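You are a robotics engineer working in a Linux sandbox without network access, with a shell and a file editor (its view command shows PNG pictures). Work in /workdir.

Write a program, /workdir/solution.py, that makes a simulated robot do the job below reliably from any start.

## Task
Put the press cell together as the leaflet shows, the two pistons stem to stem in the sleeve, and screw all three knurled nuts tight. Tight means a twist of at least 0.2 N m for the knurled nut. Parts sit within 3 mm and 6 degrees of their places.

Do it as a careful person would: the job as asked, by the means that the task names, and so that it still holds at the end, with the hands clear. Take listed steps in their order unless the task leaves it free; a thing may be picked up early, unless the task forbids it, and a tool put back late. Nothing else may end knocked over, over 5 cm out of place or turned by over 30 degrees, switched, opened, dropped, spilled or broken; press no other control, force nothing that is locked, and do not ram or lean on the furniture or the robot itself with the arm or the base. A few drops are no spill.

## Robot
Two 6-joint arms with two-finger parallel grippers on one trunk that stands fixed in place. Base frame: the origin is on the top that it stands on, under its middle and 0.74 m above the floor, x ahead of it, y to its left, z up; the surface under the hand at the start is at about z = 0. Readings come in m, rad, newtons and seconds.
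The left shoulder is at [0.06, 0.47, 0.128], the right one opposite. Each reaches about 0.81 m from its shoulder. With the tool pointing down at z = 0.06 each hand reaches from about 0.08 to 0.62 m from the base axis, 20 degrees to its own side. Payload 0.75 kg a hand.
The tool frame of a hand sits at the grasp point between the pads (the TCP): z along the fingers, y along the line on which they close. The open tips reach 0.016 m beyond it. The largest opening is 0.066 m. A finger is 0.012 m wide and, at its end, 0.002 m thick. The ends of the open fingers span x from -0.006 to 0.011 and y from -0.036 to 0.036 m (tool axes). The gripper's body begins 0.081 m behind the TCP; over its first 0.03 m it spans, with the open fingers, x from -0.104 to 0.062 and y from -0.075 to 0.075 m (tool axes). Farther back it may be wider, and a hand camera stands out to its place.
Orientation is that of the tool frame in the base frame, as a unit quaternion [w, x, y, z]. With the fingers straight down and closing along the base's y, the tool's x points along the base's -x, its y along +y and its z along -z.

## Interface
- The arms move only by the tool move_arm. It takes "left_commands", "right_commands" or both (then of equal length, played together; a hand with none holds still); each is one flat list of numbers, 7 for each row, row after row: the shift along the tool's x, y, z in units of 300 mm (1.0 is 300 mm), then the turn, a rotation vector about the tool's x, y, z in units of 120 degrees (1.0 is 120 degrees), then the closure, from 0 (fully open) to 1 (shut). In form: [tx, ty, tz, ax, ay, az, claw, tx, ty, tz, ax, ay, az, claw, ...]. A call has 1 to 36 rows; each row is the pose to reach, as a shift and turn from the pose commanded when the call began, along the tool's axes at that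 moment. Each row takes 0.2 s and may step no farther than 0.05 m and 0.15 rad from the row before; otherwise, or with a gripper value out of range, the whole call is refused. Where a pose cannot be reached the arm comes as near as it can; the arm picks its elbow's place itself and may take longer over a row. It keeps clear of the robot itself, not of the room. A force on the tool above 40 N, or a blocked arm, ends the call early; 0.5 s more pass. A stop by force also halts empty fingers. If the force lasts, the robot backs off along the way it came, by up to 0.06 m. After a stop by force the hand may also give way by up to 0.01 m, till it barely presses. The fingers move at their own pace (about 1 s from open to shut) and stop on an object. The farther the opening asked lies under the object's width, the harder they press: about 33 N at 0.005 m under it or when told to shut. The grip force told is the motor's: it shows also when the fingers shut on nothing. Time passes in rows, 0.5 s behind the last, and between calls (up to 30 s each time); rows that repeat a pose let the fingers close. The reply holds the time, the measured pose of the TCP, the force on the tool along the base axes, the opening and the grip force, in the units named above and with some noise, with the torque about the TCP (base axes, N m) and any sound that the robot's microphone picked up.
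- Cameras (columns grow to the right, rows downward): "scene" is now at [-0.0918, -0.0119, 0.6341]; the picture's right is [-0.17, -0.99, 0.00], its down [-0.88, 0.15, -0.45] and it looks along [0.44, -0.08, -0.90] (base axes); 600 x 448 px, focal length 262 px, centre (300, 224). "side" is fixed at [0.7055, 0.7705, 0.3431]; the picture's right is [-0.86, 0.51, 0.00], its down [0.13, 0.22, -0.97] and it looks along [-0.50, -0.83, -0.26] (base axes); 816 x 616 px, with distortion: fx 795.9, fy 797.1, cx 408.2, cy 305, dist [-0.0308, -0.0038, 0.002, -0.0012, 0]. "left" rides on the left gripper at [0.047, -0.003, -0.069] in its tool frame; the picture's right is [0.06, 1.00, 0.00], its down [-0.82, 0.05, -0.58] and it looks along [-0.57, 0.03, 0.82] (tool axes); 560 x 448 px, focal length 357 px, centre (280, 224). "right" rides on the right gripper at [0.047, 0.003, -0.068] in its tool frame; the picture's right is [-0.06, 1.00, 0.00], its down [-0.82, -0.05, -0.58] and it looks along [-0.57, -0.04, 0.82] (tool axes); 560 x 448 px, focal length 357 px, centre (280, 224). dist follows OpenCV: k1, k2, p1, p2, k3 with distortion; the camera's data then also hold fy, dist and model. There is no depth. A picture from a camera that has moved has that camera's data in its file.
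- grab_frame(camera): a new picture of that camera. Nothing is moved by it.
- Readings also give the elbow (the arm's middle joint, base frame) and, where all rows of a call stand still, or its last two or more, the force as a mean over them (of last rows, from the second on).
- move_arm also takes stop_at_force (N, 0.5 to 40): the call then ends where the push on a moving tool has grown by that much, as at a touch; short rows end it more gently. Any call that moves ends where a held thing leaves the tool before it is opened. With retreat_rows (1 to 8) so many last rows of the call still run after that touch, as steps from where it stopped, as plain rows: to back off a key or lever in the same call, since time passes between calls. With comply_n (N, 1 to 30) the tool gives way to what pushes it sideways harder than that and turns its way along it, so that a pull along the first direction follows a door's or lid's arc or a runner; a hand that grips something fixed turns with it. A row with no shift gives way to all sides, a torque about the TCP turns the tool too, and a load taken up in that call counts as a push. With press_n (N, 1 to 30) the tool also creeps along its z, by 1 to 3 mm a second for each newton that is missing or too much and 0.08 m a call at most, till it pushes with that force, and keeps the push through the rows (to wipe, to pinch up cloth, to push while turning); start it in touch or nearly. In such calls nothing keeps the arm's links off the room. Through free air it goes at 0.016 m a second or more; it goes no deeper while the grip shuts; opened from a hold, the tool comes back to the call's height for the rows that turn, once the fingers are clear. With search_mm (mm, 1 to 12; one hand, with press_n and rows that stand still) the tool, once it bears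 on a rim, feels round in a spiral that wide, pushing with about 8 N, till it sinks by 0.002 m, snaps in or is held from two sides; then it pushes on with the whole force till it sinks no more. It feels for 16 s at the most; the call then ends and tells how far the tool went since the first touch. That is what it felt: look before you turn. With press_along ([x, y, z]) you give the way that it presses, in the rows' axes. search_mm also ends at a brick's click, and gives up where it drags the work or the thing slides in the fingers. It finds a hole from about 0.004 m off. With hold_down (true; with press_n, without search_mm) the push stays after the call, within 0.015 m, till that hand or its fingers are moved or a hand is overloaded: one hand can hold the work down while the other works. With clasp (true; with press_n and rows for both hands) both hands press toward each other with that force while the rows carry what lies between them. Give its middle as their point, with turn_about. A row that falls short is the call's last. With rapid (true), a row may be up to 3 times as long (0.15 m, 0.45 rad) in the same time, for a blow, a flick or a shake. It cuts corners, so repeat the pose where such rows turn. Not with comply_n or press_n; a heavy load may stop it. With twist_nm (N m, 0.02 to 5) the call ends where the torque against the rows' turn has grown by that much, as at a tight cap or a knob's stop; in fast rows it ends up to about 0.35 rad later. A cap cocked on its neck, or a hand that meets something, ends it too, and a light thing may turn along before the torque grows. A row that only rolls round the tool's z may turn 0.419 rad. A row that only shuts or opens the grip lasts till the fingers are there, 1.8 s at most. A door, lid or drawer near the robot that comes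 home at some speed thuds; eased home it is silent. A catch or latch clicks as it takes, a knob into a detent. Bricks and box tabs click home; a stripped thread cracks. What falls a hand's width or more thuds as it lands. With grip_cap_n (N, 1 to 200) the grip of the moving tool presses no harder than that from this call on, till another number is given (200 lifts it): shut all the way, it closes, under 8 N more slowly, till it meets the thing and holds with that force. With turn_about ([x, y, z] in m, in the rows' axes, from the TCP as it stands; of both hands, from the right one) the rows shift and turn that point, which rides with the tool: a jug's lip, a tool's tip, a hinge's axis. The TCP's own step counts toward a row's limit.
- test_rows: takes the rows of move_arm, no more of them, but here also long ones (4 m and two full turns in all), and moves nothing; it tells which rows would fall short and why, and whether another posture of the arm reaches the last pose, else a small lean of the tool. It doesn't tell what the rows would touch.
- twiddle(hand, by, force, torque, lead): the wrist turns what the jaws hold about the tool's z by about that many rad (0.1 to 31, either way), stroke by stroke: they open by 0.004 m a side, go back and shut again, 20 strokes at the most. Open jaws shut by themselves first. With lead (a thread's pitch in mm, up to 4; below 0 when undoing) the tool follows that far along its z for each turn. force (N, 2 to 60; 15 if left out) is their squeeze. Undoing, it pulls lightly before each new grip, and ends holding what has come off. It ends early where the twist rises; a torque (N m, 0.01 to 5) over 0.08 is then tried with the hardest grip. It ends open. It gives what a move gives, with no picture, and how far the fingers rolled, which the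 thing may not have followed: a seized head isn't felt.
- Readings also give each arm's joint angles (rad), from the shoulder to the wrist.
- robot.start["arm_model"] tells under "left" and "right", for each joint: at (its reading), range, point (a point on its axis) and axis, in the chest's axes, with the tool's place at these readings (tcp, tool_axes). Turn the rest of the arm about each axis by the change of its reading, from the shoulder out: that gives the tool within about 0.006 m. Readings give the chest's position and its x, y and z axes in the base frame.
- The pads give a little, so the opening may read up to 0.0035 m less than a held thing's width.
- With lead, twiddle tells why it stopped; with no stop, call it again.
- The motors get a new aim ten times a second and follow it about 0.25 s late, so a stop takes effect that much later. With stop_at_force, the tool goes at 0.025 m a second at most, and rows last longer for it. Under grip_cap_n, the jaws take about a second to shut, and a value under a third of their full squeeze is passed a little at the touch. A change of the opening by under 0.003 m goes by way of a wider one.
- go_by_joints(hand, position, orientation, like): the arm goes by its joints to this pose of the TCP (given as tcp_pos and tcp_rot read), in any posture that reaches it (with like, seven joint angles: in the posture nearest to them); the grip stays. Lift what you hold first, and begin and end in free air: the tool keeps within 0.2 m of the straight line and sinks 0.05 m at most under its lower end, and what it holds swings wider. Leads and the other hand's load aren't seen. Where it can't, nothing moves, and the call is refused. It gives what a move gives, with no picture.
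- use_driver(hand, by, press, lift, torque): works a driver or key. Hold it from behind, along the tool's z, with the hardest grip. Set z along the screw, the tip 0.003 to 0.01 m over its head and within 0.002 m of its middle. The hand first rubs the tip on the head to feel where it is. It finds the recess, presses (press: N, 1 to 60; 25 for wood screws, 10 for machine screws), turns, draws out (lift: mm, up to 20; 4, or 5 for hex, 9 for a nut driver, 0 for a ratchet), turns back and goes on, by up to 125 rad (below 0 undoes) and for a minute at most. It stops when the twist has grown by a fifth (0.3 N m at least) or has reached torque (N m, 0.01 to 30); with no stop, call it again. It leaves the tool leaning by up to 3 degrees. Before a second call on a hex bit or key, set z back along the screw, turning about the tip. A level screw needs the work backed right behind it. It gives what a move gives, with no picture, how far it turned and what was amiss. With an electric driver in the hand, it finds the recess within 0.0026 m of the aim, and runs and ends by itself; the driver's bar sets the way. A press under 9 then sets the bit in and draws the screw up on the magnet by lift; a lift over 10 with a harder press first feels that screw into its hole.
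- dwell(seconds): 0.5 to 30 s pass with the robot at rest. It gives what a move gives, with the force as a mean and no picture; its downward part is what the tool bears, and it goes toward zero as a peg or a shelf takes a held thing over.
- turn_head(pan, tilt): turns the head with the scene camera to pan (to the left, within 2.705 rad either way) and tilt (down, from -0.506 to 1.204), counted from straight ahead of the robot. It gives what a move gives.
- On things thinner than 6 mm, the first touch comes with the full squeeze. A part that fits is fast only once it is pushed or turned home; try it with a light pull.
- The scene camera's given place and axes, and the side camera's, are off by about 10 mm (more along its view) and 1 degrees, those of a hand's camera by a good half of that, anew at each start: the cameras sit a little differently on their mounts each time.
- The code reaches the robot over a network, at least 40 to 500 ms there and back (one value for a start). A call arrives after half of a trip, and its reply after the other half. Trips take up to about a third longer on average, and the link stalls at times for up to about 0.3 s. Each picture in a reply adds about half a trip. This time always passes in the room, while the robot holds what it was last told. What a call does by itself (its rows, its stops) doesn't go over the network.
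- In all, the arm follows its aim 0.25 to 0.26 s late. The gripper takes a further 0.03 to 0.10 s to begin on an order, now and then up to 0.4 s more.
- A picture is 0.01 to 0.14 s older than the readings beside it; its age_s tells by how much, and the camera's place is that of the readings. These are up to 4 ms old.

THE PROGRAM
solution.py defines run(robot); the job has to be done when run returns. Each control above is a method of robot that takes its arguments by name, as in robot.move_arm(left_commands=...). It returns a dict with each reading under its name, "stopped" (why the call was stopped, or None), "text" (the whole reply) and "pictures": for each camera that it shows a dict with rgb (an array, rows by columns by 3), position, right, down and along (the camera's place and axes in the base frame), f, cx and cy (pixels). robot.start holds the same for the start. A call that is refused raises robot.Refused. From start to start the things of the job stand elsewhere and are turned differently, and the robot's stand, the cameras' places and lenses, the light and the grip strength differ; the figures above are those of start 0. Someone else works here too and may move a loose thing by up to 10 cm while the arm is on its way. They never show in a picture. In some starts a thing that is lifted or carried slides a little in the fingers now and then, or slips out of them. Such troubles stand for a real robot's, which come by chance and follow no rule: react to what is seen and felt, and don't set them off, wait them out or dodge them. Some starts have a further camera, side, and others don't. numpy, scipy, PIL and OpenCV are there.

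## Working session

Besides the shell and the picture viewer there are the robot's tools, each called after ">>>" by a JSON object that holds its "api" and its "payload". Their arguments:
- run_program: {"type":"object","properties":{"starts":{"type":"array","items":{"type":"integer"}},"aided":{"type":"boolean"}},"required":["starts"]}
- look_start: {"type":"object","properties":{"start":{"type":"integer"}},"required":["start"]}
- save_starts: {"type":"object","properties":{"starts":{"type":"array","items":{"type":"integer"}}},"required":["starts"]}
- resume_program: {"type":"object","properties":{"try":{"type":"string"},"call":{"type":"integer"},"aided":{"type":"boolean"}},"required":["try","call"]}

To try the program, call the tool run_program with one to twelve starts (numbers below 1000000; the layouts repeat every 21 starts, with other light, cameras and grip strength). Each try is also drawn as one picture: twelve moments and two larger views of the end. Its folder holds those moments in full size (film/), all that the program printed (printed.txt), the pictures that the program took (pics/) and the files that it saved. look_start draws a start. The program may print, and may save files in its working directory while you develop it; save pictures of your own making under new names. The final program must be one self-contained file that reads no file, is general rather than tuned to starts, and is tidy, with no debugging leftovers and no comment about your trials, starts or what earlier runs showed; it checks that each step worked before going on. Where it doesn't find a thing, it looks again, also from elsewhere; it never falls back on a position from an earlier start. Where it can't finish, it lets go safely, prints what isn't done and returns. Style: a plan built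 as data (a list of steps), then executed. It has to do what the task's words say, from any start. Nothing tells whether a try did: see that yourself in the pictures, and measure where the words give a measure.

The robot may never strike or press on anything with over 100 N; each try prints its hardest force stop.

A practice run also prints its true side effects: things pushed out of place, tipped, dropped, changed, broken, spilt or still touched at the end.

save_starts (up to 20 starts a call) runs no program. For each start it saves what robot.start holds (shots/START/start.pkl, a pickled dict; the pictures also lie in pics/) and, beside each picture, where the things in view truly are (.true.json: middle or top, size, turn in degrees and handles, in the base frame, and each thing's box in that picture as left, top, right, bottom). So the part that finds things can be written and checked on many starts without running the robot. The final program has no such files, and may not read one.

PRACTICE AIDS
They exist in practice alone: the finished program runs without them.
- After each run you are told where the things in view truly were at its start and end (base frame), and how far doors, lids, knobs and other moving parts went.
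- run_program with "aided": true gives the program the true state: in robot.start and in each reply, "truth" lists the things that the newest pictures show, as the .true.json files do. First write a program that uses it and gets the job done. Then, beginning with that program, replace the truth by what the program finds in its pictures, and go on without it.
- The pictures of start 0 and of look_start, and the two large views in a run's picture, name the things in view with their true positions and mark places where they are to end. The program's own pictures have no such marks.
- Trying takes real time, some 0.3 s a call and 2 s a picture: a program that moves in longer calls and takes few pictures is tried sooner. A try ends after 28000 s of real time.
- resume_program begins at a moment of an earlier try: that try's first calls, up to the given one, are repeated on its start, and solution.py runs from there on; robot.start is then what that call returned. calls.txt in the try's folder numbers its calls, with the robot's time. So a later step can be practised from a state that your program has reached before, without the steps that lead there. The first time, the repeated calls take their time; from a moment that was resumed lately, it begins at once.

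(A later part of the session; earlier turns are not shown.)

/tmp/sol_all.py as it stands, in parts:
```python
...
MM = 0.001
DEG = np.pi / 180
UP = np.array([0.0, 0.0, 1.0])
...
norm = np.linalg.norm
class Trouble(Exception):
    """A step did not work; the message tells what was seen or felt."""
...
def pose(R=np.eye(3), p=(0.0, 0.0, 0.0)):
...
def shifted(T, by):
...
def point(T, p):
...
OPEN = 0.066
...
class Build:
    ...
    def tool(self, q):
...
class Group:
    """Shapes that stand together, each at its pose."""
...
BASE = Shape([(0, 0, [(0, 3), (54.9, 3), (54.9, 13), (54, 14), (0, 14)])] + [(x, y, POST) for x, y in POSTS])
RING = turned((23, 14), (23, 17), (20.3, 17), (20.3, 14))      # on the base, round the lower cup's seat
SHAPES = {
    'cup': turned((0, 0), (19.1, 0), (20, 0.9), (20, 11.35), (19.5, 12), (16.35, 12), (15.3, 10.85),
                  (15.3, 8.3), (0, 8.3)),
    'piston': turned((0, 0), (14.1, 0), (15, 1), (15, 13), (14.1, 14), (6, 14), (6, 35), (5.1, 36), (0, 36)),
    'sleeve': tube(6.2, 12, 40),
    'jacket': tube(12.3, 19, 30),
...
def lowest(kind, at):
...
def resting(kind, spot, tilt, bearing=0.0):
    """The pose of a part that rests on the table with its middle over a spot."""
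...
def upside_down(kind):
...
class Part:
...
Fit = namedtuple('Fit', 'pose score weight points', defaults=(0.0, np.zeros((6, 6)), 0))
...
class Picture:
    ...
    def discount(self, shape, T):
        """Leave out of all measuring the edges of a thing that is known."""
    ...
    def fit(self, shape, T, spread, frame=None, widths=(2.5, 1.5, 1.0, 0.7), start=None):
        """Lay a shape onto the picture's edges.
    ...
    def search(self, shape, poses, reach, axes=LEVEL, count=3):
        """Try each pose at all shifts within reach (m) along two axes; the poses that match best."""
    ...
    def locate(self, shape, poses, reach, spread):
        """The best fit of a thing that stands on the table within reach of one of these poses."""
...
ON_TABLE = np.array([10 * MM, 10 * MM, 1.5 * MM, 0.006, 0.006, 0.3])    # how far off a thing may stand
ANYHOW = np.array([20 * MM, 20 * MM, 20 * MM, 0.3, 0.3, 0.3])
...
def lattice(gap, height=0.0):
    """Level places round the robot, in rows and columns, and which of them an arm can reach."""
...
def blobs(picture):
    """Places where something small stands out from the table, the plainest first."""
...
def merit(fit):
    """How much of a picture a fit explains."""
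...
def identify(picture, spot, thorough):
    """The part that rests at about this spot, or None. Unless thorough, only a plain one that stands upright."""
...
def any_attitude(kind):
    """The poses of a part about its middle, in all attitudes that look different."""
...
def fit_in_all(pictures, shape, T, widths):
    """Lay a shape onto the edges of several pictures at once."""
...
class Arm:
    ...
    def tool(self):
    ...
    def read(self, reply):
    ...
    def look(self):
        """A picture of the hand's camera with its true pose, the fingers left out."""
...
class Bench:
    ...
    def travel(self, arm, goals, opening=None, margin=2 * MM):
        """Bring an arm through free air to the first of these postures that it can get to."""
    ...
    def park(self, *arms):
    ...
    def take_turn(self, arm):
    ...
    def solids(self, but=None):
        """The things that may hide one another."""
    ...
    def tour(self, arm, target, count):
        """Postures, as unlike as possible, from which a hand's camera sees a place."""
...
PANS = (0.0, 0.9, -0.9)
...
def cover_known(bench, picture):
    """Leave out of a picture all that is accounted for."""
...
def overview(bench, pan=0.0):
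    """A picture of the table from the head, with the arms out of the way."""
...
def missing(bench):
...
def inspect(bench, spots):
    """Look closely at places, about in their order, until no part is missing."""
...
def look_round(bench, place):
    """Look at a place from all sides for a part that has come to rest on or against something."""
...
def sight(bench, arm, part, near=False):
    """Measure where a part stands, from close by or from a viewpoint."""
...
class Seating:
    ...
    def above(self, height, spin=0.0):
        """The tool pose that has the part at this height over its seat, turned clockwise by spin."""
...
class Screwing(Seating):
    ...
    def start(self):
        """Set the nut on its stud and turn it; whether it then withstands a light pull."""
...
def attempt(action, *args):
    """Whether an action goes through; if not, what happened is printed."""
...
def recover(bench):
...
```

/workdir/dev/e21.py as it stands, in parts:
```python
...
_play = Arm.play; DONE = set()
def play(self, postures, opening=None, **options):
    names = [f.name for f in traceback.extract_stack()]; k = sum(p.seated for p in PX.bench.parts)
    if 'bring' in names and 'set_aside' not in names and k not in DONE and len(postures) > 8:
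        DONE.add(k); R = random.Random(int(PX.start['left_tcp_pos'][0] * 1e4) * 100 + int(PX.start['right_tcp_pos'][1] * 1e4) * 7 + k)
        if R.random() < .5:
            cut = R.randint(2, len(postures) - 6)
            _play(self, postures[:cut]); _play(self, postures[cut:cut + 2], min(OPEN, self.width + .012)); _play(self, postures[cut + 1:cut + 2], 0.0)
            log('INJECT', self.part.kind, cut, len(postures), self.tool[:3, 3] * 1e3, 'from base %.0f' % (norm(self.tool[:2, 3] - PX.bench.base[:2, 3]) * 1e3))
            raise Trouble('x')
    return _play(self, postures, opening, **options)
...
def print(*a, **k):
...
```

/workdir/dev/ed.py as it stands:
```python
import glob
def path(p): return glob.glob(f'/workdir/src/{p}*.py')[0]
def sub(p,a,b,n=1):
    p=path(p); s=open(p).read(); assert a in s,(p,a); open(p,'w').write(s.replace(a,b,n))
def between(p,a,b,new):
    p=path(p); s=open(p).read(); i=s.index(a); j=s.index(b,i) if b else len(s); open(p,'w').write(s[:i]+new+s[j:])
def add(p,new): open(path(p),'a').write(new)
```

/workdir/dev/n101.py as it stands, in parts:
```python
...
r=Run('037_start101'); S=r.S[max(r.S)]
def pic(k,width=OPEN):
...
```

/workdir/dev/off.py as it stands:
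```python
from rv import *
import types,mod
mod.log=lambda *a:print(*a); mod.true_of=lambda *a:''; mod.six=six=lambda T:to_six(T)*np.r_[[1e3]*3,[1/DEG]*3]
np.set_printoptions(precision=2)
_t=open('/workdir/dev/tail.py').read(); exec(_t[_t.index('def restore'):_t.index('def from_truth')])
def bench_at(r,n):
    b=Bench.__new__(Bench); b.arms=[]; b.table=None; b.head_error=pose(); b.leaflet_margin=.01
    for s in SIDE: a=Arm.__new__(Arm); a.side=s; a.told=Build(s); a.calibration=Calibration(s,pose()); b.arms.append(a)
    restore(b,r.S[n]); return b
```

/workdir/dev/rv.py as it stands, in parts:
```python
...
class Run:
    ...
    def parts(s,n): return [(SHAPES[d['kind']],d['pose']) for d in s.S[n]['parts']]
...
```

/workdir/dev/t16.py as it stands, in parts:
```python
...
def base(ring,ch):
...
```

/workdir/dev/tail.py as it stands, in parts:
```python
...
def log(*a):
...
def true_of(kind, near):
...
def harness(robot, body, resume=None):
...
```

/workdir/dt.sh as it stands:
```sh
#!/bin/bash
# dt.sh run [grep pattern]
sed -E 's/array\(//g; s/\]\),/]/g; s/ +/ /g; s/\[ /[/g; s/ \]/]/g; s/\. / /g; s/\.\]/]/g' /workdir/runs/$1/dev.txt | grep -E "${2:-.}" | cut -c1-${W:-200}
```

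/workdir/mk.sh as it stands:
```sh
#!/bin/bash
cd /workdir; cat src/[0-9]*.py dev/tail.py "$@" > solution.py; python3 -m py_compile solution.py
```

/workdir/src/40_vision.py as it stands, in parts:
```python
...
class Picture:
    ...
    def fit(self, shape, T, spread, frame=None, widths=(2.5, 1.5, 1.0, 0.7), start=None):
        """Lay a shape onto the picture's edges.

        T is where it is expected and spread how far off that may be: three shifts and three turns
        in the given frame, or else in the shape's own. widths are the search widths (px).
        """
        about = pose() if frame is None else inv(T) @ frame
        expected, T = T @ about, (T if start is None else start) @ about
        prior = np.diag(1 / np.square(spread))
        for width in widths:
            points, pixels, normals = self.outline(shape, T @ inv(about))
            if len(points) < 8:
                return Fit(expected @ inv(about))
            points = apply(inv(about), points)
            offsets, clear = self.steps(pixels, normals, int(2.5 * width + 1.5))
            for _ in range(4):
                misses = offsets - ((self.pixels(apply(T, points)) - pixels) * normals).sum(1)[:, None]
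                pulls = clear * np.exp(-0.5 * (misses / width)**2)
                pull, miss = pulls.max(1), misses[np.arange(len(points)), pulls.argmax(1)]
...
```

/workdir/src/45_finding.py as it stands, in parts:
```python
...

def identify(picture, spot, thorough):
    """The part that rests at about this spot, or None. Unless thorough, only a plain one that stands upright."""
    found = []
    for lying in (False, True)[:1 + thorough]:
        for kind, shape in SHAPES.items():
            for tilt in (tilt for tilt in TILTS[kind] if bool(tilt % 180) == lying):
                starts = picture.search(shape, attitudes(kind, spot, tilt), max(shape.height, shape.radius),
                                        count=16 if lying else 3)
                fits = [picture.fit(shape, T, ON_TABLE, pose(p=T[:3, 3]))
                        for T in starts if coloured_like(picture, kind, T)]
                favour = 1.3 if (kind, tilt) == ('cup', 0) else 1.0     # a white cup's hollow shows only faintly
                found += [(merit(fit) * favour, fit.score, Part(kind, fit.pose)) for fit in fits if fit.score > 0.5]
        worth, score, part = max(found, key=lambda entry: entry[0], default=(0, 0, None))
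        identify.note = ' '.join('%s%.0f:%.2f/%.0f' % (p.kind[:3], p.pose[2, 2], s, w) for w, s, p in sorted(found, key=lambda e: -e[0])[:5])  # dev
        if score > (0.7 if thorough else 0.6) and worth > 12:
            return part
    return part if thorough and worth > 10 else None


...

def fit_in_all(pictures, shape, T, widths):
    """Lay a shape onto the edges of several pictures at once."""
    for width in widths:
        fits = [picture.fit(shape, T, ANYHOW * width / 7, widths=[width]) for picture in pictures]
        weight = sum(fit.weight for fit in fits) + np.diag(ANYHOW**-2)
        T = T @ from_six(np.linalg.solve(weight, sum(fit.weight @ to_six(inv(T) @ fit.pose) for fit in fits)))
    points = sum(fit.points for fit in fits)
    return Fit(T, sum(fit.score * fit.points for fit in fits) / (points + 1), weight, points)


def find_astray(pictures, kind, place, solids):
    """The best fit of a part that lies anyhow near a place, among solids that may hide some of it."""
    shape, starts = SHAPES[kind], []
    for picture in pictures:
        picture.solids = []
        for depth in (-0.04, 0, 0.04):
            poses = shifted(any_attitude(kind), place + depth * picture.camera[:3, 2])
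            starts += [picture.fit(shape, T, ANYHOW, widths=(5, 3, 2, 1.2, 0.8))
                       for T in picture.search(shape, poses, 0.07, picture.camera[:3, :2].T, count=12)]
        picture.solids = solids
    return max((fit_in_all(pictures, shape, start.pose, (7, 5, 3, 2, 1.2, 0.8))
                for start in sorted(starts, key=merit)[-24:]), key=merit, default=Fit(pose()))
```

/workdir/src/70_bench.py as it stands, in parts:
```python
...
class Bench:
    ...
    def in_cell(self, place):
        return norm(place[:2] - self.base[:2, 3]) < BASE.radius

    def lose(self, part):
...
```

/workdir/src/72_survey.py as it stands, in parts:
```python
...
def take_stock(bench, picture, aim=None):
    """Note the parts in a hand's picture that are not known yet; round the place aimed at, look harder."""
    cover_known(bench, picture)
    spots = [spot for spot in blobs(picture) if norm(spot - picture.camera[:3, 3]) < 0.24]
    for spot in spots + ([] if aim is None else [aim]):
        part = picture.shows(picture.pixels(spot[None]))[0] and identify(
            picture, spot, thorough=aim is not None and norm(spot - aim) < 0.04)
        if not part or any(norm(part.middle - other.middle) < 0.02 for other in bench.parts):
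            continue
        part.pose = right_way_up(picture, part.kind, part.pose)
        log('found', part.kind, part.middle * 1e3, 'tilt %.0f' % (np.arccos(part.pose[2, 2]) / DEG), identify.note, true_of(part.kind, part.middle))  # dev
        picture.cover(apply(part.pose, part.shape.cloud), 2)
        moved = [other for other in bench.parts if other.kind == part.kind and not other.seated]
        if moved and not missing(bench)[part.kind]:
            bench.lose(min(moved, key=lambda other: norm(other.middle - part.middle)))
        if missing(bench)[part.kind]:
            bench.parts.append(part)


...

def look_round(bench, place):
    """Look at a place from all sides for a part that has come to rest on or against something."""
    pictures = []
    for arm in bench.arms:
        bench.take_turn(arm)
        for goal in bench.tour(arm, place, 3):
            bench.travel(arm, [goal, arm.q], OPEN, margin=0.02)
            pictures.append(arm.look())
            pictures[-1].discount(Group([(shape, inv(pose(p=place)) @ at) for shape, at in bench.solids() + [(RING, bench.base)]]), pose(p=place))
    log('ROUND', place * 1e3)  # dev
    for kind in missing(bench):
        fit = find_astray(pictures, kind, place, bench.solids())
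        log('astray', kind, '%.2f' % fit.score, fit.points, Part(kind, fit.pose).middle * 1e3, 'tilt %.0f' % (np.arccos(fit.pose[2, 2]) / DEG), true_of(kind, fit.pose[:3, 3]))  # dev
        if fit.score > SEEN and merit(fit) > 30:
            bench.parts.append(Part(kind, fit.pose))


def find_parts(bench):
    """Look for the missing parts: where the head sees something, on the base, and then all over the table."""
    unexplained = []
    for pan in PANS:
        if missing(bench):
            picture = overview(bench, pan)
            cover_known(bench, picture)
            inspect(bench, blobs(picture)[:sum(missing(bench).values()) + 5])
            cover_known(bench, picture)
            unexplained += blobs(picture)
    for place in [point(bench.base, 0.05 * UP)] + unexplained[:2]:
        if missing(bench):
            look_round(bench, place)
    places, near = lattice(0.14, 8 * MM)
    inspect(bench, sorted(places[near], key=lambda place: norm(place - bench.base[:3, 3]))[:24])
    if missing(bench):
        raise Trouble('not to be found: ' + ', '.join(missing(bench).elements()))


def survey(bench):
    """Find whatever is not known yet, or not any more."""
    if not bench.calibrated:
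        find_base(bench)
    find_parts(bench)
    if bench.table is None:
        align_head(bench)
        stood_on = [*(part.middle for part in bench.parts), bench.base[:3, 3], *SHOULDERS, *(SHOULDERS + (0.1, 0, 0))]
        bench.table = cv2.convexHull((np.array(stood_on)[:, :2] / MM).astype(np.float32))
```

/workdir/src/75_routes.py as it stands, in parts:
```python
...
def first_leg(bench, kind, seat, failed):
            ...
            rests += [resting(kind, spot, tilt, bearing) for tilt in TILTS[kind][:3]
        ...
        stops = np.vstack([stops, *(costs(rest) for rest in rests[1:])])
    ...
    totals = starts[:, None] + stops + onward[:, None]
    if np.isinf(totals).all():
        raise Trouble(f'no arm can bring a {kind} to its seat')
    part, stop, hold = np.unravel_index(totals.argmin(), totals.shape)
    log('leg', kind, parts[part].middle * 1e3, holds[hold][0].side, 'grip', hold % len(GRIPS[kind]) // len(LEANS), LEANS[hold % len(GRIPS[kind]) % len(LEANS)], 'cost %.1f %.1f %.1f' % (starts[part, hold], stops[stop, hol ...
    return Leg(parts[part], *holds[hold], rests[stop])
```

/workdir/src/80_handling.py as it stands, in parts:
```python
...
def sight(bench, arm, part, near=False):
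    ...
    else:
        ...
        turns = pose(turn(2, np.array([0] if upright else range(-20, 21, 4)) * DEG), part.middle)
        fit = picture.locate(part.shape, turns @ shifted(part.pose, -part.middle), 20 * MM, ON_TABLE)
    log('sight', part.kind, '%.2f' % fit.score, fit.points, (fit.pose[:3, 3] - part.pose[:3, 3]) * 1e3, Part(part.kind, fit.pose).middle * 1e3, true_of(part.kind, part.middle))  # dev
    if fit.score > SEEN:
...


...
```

View /workdir/v/a.png

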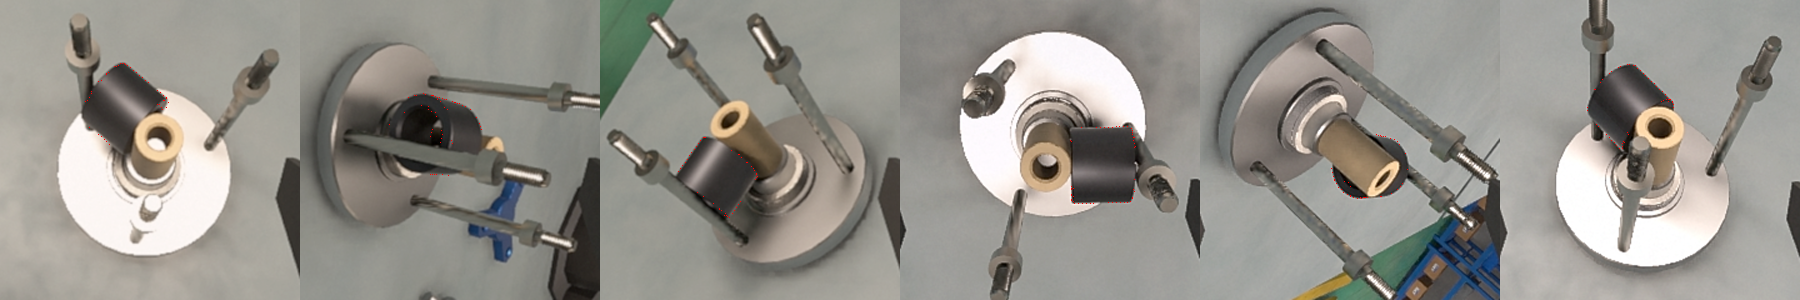

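```bash
cd /workdir && cat > dev/e24.py <<'E'
CASES = {66: 95, 68: 229, 78: 208, 81: 274}
def body(b):
    recover(b); attempt(follow_base, b)
    for _ in range(2): look_round(b, point(b.base, 0.05 * UP)); b.park(*b.arms)
def find_astray(*a): return Fit(pose())
def run(robot):
    for s, n in CASES.items():
        l = [l for l in map(json.loads, open(f'/workdir/runs/035_start{s}/log.jsonl')) if l['n'] == n][0]
        if abs(l['time_s'] - robot.start['time_s']) < 8: return harness(robot, body, (f'035_start{s}', n))
E
./mk.sh dev/e24.py
```

```text
(no output)
```

>>> {"api": "resume_program", "payload": {"try": "035_start66", "call": 95, "aided": true}}

```text
start 66: the program ran to its end; ended at 393 s after 56 calls; force stops 0; side effects: none; picture: runs/039_start66/film.png
truly, at the start (base frame, m): press cell base middle [0.269, -0.036, 0.062], turned -57.0 degrees; insulating cup middle [0.231, 0.08, 0.006], turned 35.0 degrees; cell piston middle [0.074, -0.061, 0.018], turned 171.0 degrees; pellet sleeve middle [0.132, 0.107, 0.02], turned -4.0 degrees; steel jacket middle [0.112, 0.269, 0.015], turned -6.0 degrees; cell piston middle [0.436, -0.277, 0.018], turned -89.0 degrees; insulating cup middle [0.346, -0.136, 0.006], turned -53.0 degrees; three-armed top plate middle [0.181, -0.255, 0.006], turned -47.0 degrees; knurled nut middle [0.284, -0.342, 0.009], turned 114.0 degrees; knurled nut middle [0.464, -0.088, 0.009], turned -31.0 degrees; knurled nut middle [0.251, -0.178, 0.009], turned -164.0 degrees; leaflet middle [0.503, 0.101, 0.133], turned -48.0 degrees
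truly, at the end (base frame, m): press cell base middle [0.269, -0.036, 0.062], turned -57.0 degrees; insulating cup middle [0.285, 0.009, 0.02], turned 70.0 degrees; cell piston middle [0.074, -0.061, 0.018], turned 171.0 degrees; pellet sleeve middle [0.132, 0.107, 0.02], turned -4.0 degrees; steel jacket middle [0.112, 0.269, 0.015], turned -6.0 degrees; cell piston middle [0.436, -0.277, 0.018], turned -89.0 degrees; insulating cup middle [0.346, -0.136, 0.006], turned -53.0 degrees; three-armed top plate middle [0.181, -0.255, 0.006], turned -47.0 degrees; knurled nut middle [0.284, -0.342, 0.009], turned 114.0 degrees; knurled nut middle [0.464, -0.088, 0.009], turned -31.0 degrees; knurled nut middle [0.251, -0.178, 0.009], turned -164.0 degrees
```

>>> {"api": "resume_program", "payload": {"try": "035_start68", "call": 229, "aided": true}}

```text
start 68: the program ran to its end; ended at 650 s after 48 calls; force stops 0; side effects: none; picture: runs/040_start68/film.png
truly, at the start (base frame, m): press cell base middle [0.078, -0.113, 0.062], turned -110.0 degrees; insulating cup middle [0.202, -0.184, 0.006], turned 34.0 degrees; cell piston middle [0.212, -0.08, 0.018], turned -91.0 degrees; pellet sleeve middle [0.112, 0.1, 0.02], turned 145.0 degrees; steel jacket middle [0.245, 0.23, 0.015], turned 25.0 degrees; cell piston middle [0.56, -0.339, 0.018], turned -46.0 degrees; insulating cup middle [0.334, -0.25, 0.006], turned -44.0 degrees; three-armed top plate middle [0.407, -0.184, 0.006], turned 55.0 degrees; knurled nut middle [0.274, -0.425, 0.009], turned -114.0 degrees; knurled nut middle [0.447, -0.349, 0.009], turned 21.0 degrees; knurled nut middle [0.354, -0.436, 0.009], turned -129.0 degrees; leaflet middle [0.481, 0.05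, 0.133], turned -55.0 degrees
truly, at the end (base frame, m): press cell base middle [0.078, -0.113, 0.062], turned -110.0 degrees; insulating cup middle [0.078, -0.113, 0.02], turned 144.0 degrees; cell piston middle [0.178, -0.105, 0.015], turned -161.0 degrees; pellet sleeve middle [0.077, -0.113, 0.056], turned 126.0 degrees; steel jacket middle [0.123, -0.068, 0.024], turned -14.0 degrees; cell piston middle [0.078, -0.113, 0.04], turned 102.0 degrees; insulating cup middle [0.334, -0.25, 0.006], turned -44.0 degrees; three-armed top plate middle [0.407, -0.184, 0.006], turned 55.0 degrees; knurled nut middle [0.274, -0.425, 0.009], turned -114.0 degrees; knurled nut middle [0.447, -0.349, 0.009], turned 21.0 degrees; knurled nut middle [0.354, -0.436, 0.009], turned -129.0 degrees
```

>>> {"api": "resume_program", "payload": {"try": "035_start81", "call": 274, "aided": true}}

```text
start 81: the program ran to its end; ended at 738 s after 47 calls; force stops 0; side effects: none; picture: runs/041_start81/film.png
truly, at the start (base frame, m): press cell base middle [0.088, -0.093, 0.062], turned 150.0 degrees; insulating cup middle [0.33, -0.103, 0.006], turned -47.0 degrees; cell piston middle [0.303, -0.031, 0.018], turned -49.0 degrees; pellet sleeve middle [0.098, 0.066, 0.02], turned -136.0 degrees; steel jacket middle [0.217, 0.045, 0.015], turned 149.0 degrees; cell piston middle [0.356, -0.466, 0.018], turned 156.0 degrees; insulating cup middle [0.152, -0.195, 0.006], turned -33.0 degrees; three-armed top plate middle [0.608, -0.27, 0.006], turned -145.0 degrees; knurled nut middle [0.199, -0.042, 0.009], turned 105.0 degrees; knurled nut middle [0.428, -0.239, 0.009], turned 90.0 degrees; knurled nut middle [0.357, -0.196, 0.009], turned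 -132.0 degrees; leaflet middle [0.427, 0.118, 0.133], turned -39.0 degrees
truly, at the end (base frame, m): press cell base middle [0.088, -0.093, 0.062], turned 150.0 degrees; insulating cup middle [0.088, -0.092, 0.02], turned -8.0 degrees; cell piston middle [0.088, -0.092, 0.076], turned 152.0 degrees; pellet sleeve middle [0.088, -0.092, 0.056], turned -114.0 degrees; steel jacket middle [0.088, -0.092, 0.051], turned -178.0 degrees; cell piston middle [0.088, -0.092, 0.04], turned 151.0 degrees; insulating cup middle [0.088, -0.092, 0.096], turned -57.0 degrees; three-armed top plate middle [0.239, -0.016, 0.013], turned -86.0 degrees; knurled nut middle [0.198, -0.053, 0.009], turned 121.0 degrees; knurled nut middle [0.428, -0.239, 0.009], turned 90.0 degrees; knurled nut middle [0.357, -0.196, 0.009], turned -132.0 degrees; leaflet middle [0.427, 0.118, 0.133], turned -39.0 degrees
```

```bash
cd /workdir/dev && python3 - <<'E'
from ed import *
between('45','def find_astray',None,'''def find_astray(pictures, kind, place, solids):
    """The best fit of a part that lies anyhow near a place, among solids that may hide some of it."""
    shape, poses = SHAPES[kind], any_attitude(kind)

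    def fits_near(place, reach, depths, hiding):
        starts = []
        for picture, depth in itertools.product(pictures, depths):
            picture.solids = hiding
            found = picture.search(shape, shifted(poses, place + depth * picture.camera[:3, 2]), reach,
                                   picture.camera[:3, :2].T, count=12)
            picture.solids = solids
            starts += [picture.fit(shape, T, ANYHOW, widths=(5, 3, 2, 1.2, 0.8)) for T in found]
        return [fit_in_all(pictures, shape, start.pose) for start in sorted(starts, key=merit)[-24:]]

    rough = max(fits_near(place, 0.07, (-0.04, 0, 0.04), []), key=merit, default=Fit(pose(p=place)))
    log('   rough %.2f' % rough.score, rough.points)  # dev
    return max([rough] + fits_near(Part(kind, rough.pose).middle, 0.02, [0], solids), key=merit)
''')
sub('45','def fit_in_all(pictures, shape, T, widths):','def fit_in_all(pictures, shape, T):')
sub('45','    for width in widths:\n        fits','    for width in (7, 5, 3, 2, 1.2, 0.8):\n        fits')
E
N=2 timeout 550 python3 astr.py 038_start78 039_start66 040_start68 | cut -c1-200
```

```text
038_start78 [275 635s] astray jacket 0.38 320 [285.7  32.3  49.9] tilt 44 (array([287.,  36.,  55.]), 90, -10.0)
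   rough 0.54 347
    jacket 0.78 369 [283.96  31.74  55.26] [0.19 0.98 0.  ] 20s
038_start78 [286 682s] astray jacket 0.26 278 [ 329.3 -814.7    0.6] tilt 82 (array([287.,  36.,  55.]), 90, -10.0)
   rough 0.23 329
    jacket 0.26 333 [ 381.01 -818.03  -10.84] [-0.   -0.87  0.5 ] 17s
039_start66 [123 303s] astray cup 0.00 0 [0. 0. 6.] tilt 0 (array([285.,   9.,  20.]), 0, 70.0)
   rough 0.76 595
    cup 0.76 595 [278.75   8.19  20.  ] [-0.02 -0.    1.  ] 29s
039_start66 [148 382s] astray cup 0.00 0 [0. 0. 6.] tilt 0 (array([285.,   9.,  20.]), 0, 70.0)
   rough 0.76 655
    cup 0.76 655 [278.47   8.    20.37] [-0.   -0.01  1.  ] 30s
040_start68 [253 577s] astray jacket 0.00 0 [ 0.  0. 15.] tilt 0 (array([123., -68.,  24.]), 140, -14.0)
   rough 0.81 594
    jacket 0.81 594 [116.91 -68.5   23.73] [0.45 0.47 0.76] 23s
040_start68 [276 645s] astray jacket 0.00 0 [ 0.  0. 15.] tilt 0 (array([123., -68.,  24.]), 140, -14.0)
   rough 0.80 514
    jacket 0.80 514 [116.87 -68.19  23.28] [0.46 0.46 0.76] 26s
```

View /workdir/v/a.png

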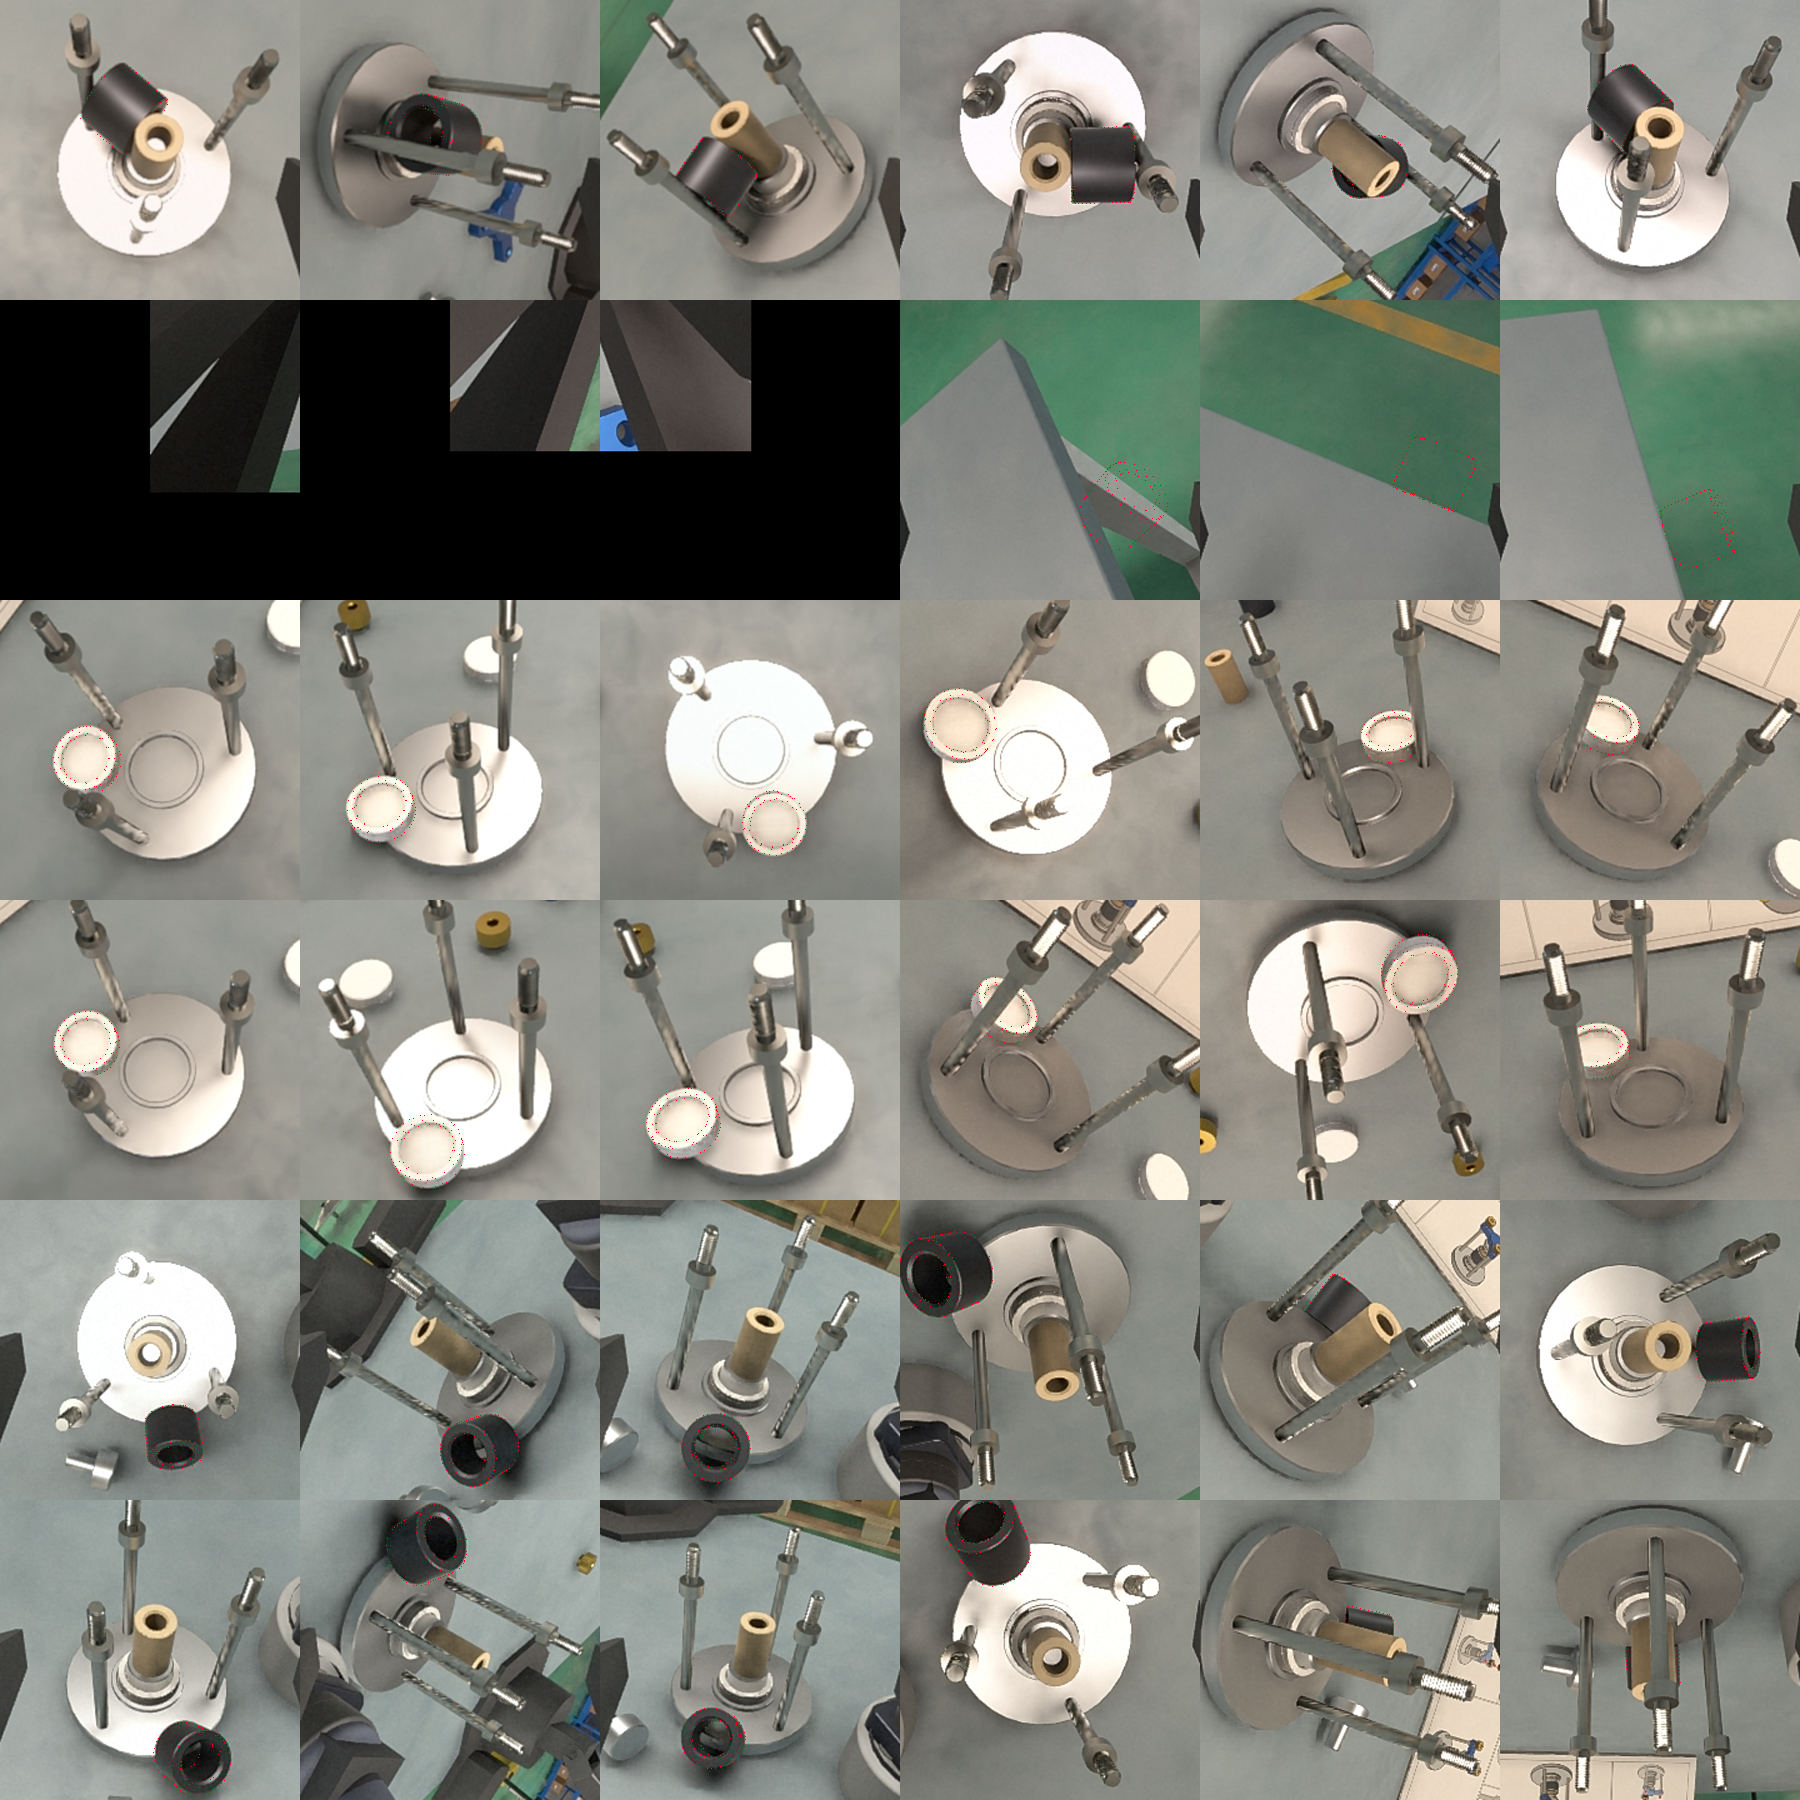

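```bash
cd /workdir/dev && python3 - <<'E'
from ed import *
between('72','def look_round','def survey','''def look_round(bench, place):
    """Look at a place from all sides for a part that has come to rest on or against something."""
    known = Group([(shape, shifted(at, -place)) for shape, at in bench.solids() + [(RING, bench.base)]])
    pictures = []
    for arm in bench.arms:
        bench.take_turn(arm)
        for goal in bench.tour(arm, place, 3):
            bench.travel(arm, [goal, arm.q], OPEN, margin=0.02)
            pictures.append(arm.look())
            pictures[-1].discount(known, pose(p=place))
    log('ROUND', place * 1e3)  # dev
    for kind in missing(bench):
        fit = find_astray(pictures, kind, place, bench.solids())
        log('astray', kind, '%.2f' % fit.score, fit.points, Part(kind, fit.pose).middle * 1e3, 'tilt %.0f' % (np.arccos(fit.pose[2, 2]) / DEG), true_of(kind, fit.pose[:3, 3]))  # dev
        if fit.score > 0.55 and merit(fit) > 30 and lowest(kind, fit.pose) > -4 * MM:
            bench.parts.append(Part(kind, fit.pose))


def unexplained(bench, pan=0.0):
    """The places where the head sees something that is not accounted for."""
    picture = overview(bench, pan)
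    cover_known(bench, picture)
    return blobs(picture)[:sum(missing(bench).values()) + 5]


def find_parts(bench):
    """Look for the missing parts: where the head sees something, on the base, and then all over the table."""
    def from_base(place):
        return norm(place - bench.base[:3, 3])

    for pan in PANS:
        if missing(bench):
            inspect(bench, unexplained(bench, pan))
    if missing(bench):
        for place in [point(bench.base, 0.06 * UP), *sorted(unexplained(bench), key=from_base)[:2]]:
            if missing(bench):
                look_round(bench, place)
    places, near = lattice(0.14, 8 * MM)
    inspect(bench, sorted(places[near], key=from_base)[:24])
    if missing(bench):
        raise Trouble('not to be found: ' + ', '.join(missing(bench).elements()))


''')
sub('72','''            picture, spot, thorough=aim is not None and norm(spot - aim) < 0.04)''','''            picture, spot, sought=missing(bench) if aim is not None and norm(spot - aim) < 0.04 else ())''')
sub('45','''def identify(picture, spot, thorough):
    """The part that rests at about this spot, or None. Unless thorough, only a plain one that stands upright."""''','''def identify(picture, spot, sought):
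    """The part that rests at about this spot, or None. It has to stand upright unless some kinds are sought here,
    and to show plainly unless it is one of them."""''')
sub('45','[:1 + thorough]','[:1 + bool(sought)]')
sub('45','0.7 if thorough else','0.7 if sought else')
sub('45','return part if thorough and worth > 10 else None','return part if worth > 10 and part.kind in sought else None')
sub('75','''    if np.isinf(totals).all():
''','''    if np.isinf(totals).all():
        for part in parts:
            part.doubtful = True
''')
sub('70','''        return norm(place[:2] - self.base[:2, 3]) < BASE.radius
''','''        """Whether a place is among the posts, where the way in and out is from straight above."""
        roofed = any(part.kind == 'plate' and part.seated and part.pose[2, 3] > place[2] for part in self.parts)
        return norm(place[:2] - self.base[:2, 3]) < BASE.radius and not roofed
''')
sub('80','''        fit = picture.locate(part.shape, turns @ shifted(part.pose, -part.middle), 20 * MM, ON_TABLE)
''','''        ways_up = [part.pose] + [part.pose @ upside_down('nut')] * (part.kind == 'nut')
        fit = max((picture.locate(part.shape, turns @ shifted(T, -part.middle), 20 * MM, ON_TABLE) for T in ways_up),
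                  key=merit)
''')
s=open('e21.py').read()
a=s.index('        if R.random() < .5:'); b=s.index('            _play(self, postures[:cut])')
s=s[:a]+'''        if R.random() < .4:
            d = norm(self.told.tool(np.array(postures))[:-3, :2, 3] - PX.bench.base[:2, 3], axis=1); want = R.uniform(0, .09)
            cut = max(1, int(np.argmin(abs(d - want))) - 1)
'''+s[b:]
open('e25.py','w').write(s)
E
cd ..; ./mk.sh dev/e25.py; awk 'length>120 && !/# dev$/' src/*.py; cd dev; cat > t1.py <<'E'
from n101 import *
b=bench_at(r,max(r.S)); p=pic(707); b.parts=[Part('nut',resting('nut',(.247,.004),0))]; a=b.arms[1]; a.look=lambda:p
sight(b,a,b.parts[0]); print(b.parts[0].pose)
E
timeout 100 python3 t1.py
```

```text
sight nut 0.79 76 [-1.43 -1.8  18.35] [245.57   2.21   9.35] 
[[-1.    0.01  0.    0.25]
 [ 0.01  1.    0.    0.  ]
 [-0.    0.   -1.    0.02]
 [ 0.    0.    0.    1.  ]]
```

>>> {"api": "run_program", "payload": {"starts": [82,83], "aided": true}}

```text
start 82: the program ran to its end; ended at 1695 s after 794 calls; force stops 0; side effects: ssc piston0 was dropped, not set down; ssc jacket was dropped, not set down; picture: runs/042_start82/film.png
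truly, at the start (base frame, m): press cell base middle [0.269, 0.055, 0.062], turned 137.0 degrees; insulating cup middle [0.137, -0.136, 0.006], turned 49.0 degrees; cell piston middle [0.131, 0.14, 0.018], turned 91.0 degrees; pellet sleeve middle [-0.023, 0.23, 0.02], turned -138.0 degrees; steel jacket middle [0.1, 0.212, 0.015], turned 34.0 degrees; cell piston middle [0.22, -0.416, 0.018], turned 164.0 degrees; insulating cup middle [0.298, -0.194, 0.006], turned -28.0 degrees; three-armed top plate middle [0.491, -0.149, 0.006], turned 54.0 degrees; knurled nut middle [0.377, -0.273, 0.009], turned 173.0 degrees; knurled nut middle [0.209, -0.16, 0.009], turned -98.0 degrees; knurled nut middle [0.353, -0.103, 0.009], turned -53.0 degrees; leaflet middle [0.437, 0.162, 0.133], turned -42.0 degrees
truly, at the end (base frame, m): press cell base middle [0.269, 0.053, 0.062], turned 129.0 degrees; insulating cup middle [0.269, 0.052, 0.02], turned 5.0 degrees; cell piston middle [0.269, 0.051, 0.076], turned -129.0 degrees; pellet sleeve middle [0.269, 0.052, 0.056], turned -167.0 degrees; steel jacket middle [0.269, 0.051, 0.051], turned -45.0 degrees; cell piston middle [0.269, 0.052, 0.04], turned 6.0 degrees; insulating cup middle [0.269, 0.052, 0.096], turned 18.0 degrees; three-armed top plate middle [0.267, 0.063, 0.108], turned 9.0 degrees; knurled nut middle [0.311, 0.037, 0.123], turned -108.0 degrees; knurled nut middle [0.262, 0.096, 0.123], turned 77.0 degrees; knurled nut middle [0.235, 0.025, 0.123], turned 154.0 degrees; leaflet middle [0.437, 0.162, 0.133], turned -42.0 degrees

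start 83: the program ran to its end; ended at 1722 s after 844 calls; force stops 0; side effects: none; picture: runs/042_start83/film.png
truly, at the start (base frame, m): press cell base middle [0.228, 0.118, 0.062], turned 134.0 degrees; insulating cup middle [0.467, 0.182, 0.006], turned 71.0 degrees; cell piston middle [0.223, -0.07, 0.018], turned -27.0 degrees; pellet sleeve middle [0.313, -0.18, 0.02], turned -136.0 degrees; steel jacket middle [0.364, -0.023, 0.015], turned -147.0 degrees; cell piston middle [0.237, -0.165, 0.018], turned 139.0 degrees; insulating cup middle [0.267, -0.295, 0.006], turned -97.0 degrees; three-armed top plate middle [0.402, -0.397, 0.006], turned 86.0 degrees; knurled nut middle [0.241, -0.459, 0.009], turned 161.0 degrees; knurled nut middle [0.278, -0.237, 0.009], turned -5.0 degrees; knurled nut middle [0.246, -0.393, 0.009], turned -56.0 degrees
truly, at the end (base frame, m): press cell base middle [0.226, 0.12, 0.062], turned 133.0 degrees; insulating cup middle [0.226, 0.12, 0.02], turned 17.0 degrees; cell piston middle [0.226, 0.12, 0.04], turned 157.0 degrees; pellet sleeve middle [0.226, 0.121, 0.056], turned -176.0 degrees; steel jacket middle [0.226, 0.121, 0.051], turned 43.0 degrees; cell piston middle [0.226, 0.121, 0.076], turned 167.0 degrees; insulating cup middle [0.226, 0.12, 0.096], turned 81.0 degrees; three-armed top plate middle [0.223, 0.13, 0.108], turned 13.0 degrees; knurled nut middle [0.216, 0.163, 0.123], turned -60.0 degrees; knurled nut middle [0.194, 0.09, 0.123], turned 41.0 degrees; knurled nut middle [0.268, 0.107, 0.123], turned 142.0 degrees
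```

```bash
cd /workdir; cat > nb.sh <<'E'
#!/bin/bash
for d in runs/$1_start*; do echo "== $d"; W=${W:-135} ./dt.sh $(basename $d) 'INJECT|astray|TROUBLE|found|GAVE' | awk '/INJECT|TROUBLE/{on=1} on' | grep -v "TROUBLE x" | sed "s/\['.*//; s/ [a-z]*-\?[01]:0\.[0-9]*\/[0-9]*//g" | uniq -f2 | head -${H:-14}; done
E
chmod +x nb.sh; ./nb.sh 042
```

```text
== runs/042_start82
[123 282s] INJECT piston 7 13 [234.2 67.9 198.3] from base 34
[130 295s] found piston [99.4 167.4 11.8] tilt 112 ([102., 164., 12] 112, 56.0)
[190 425s] INJECT jacket 7 16 [210.1 121.3 197.4] from base 84
[197 438s] found piston [46 185.8 11.7] tilt 112 ([49., 184., 12] 112, -78.0)
[199 445s] found jacket [-200.4 289.6 18.3] tilt 90 ([-197., 291., 19] 90, 3.0)
[239 522s] INJECT piston 21 26 [262.5 58.8 188] from base 5
[246 536s] found piston [199.2 157.4 17.6] tilt 0 ([202., 153., 18] 0, -115.0)
[316 677s] INJECT cup 26 31 [263.8 53.6 173] from base 7
[323 692s] found cup [365.3 -190.4 6.7] tilt 180 ([364., -195., 6] 180, -145.0)
[332 706s] TROUBLE the cup stands the other way up than it seemed 
[403 850s] INJECT nut 7 15 [238.8 -93.3 128.9] from base 155
[410 863s] found nut [374.8 14.5 9] tilt 180 ([375., 9., 9] 180, 141.
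== runs/042_start83
[142 294s] INJECT sleeve 24 31 [230 83.9 259] from base 35
[149 308s] found sleeve [249.7 22.7 11.6] tilt 90 ([252., 21., 12] 9
[263 536s] INJECT cup 26 33 [224.1 74.6 220.5] from base 45
[329 705s] astray cup 0.77 419 [269.1 94.2 34.5] tilt 91 ([273., 92., 34] 90, 171.0)
[413 879s] TROUBLE the nut is not in the fingers 
[414 880s] TROUBLE the right arm was stopped in row 1 (right hand): the held thing left the tool; the commanded pose is now the measure
[423 892s] found nut [310.6 -265.4 9] tilt 180 ([311., -268., 9] 180, 103.0)
[435 916s] INJECT nut 12 17 [282.7 -60.3 78.4] from base 188
[442 928s] found nut [400.1 -163.9 8.9] tilt 0 ([402., -168., 9] 0, -31.0)
[561 1152s] INJECT nut 6 11 [260.9 -61.1 74.6] from base 187
[568 1164s] found nut [369.7 -29.6 9] tilt 180 ([372., -33., 9] 180, -67.0)
[709 1451s] INJECT nut 1 17 [369.1 -44.7 82.9] from base 223
[716 1463s] found nut [361.8 -37.6 9] tilt 180 ([364., -41., 9] 180, -64.0)
```

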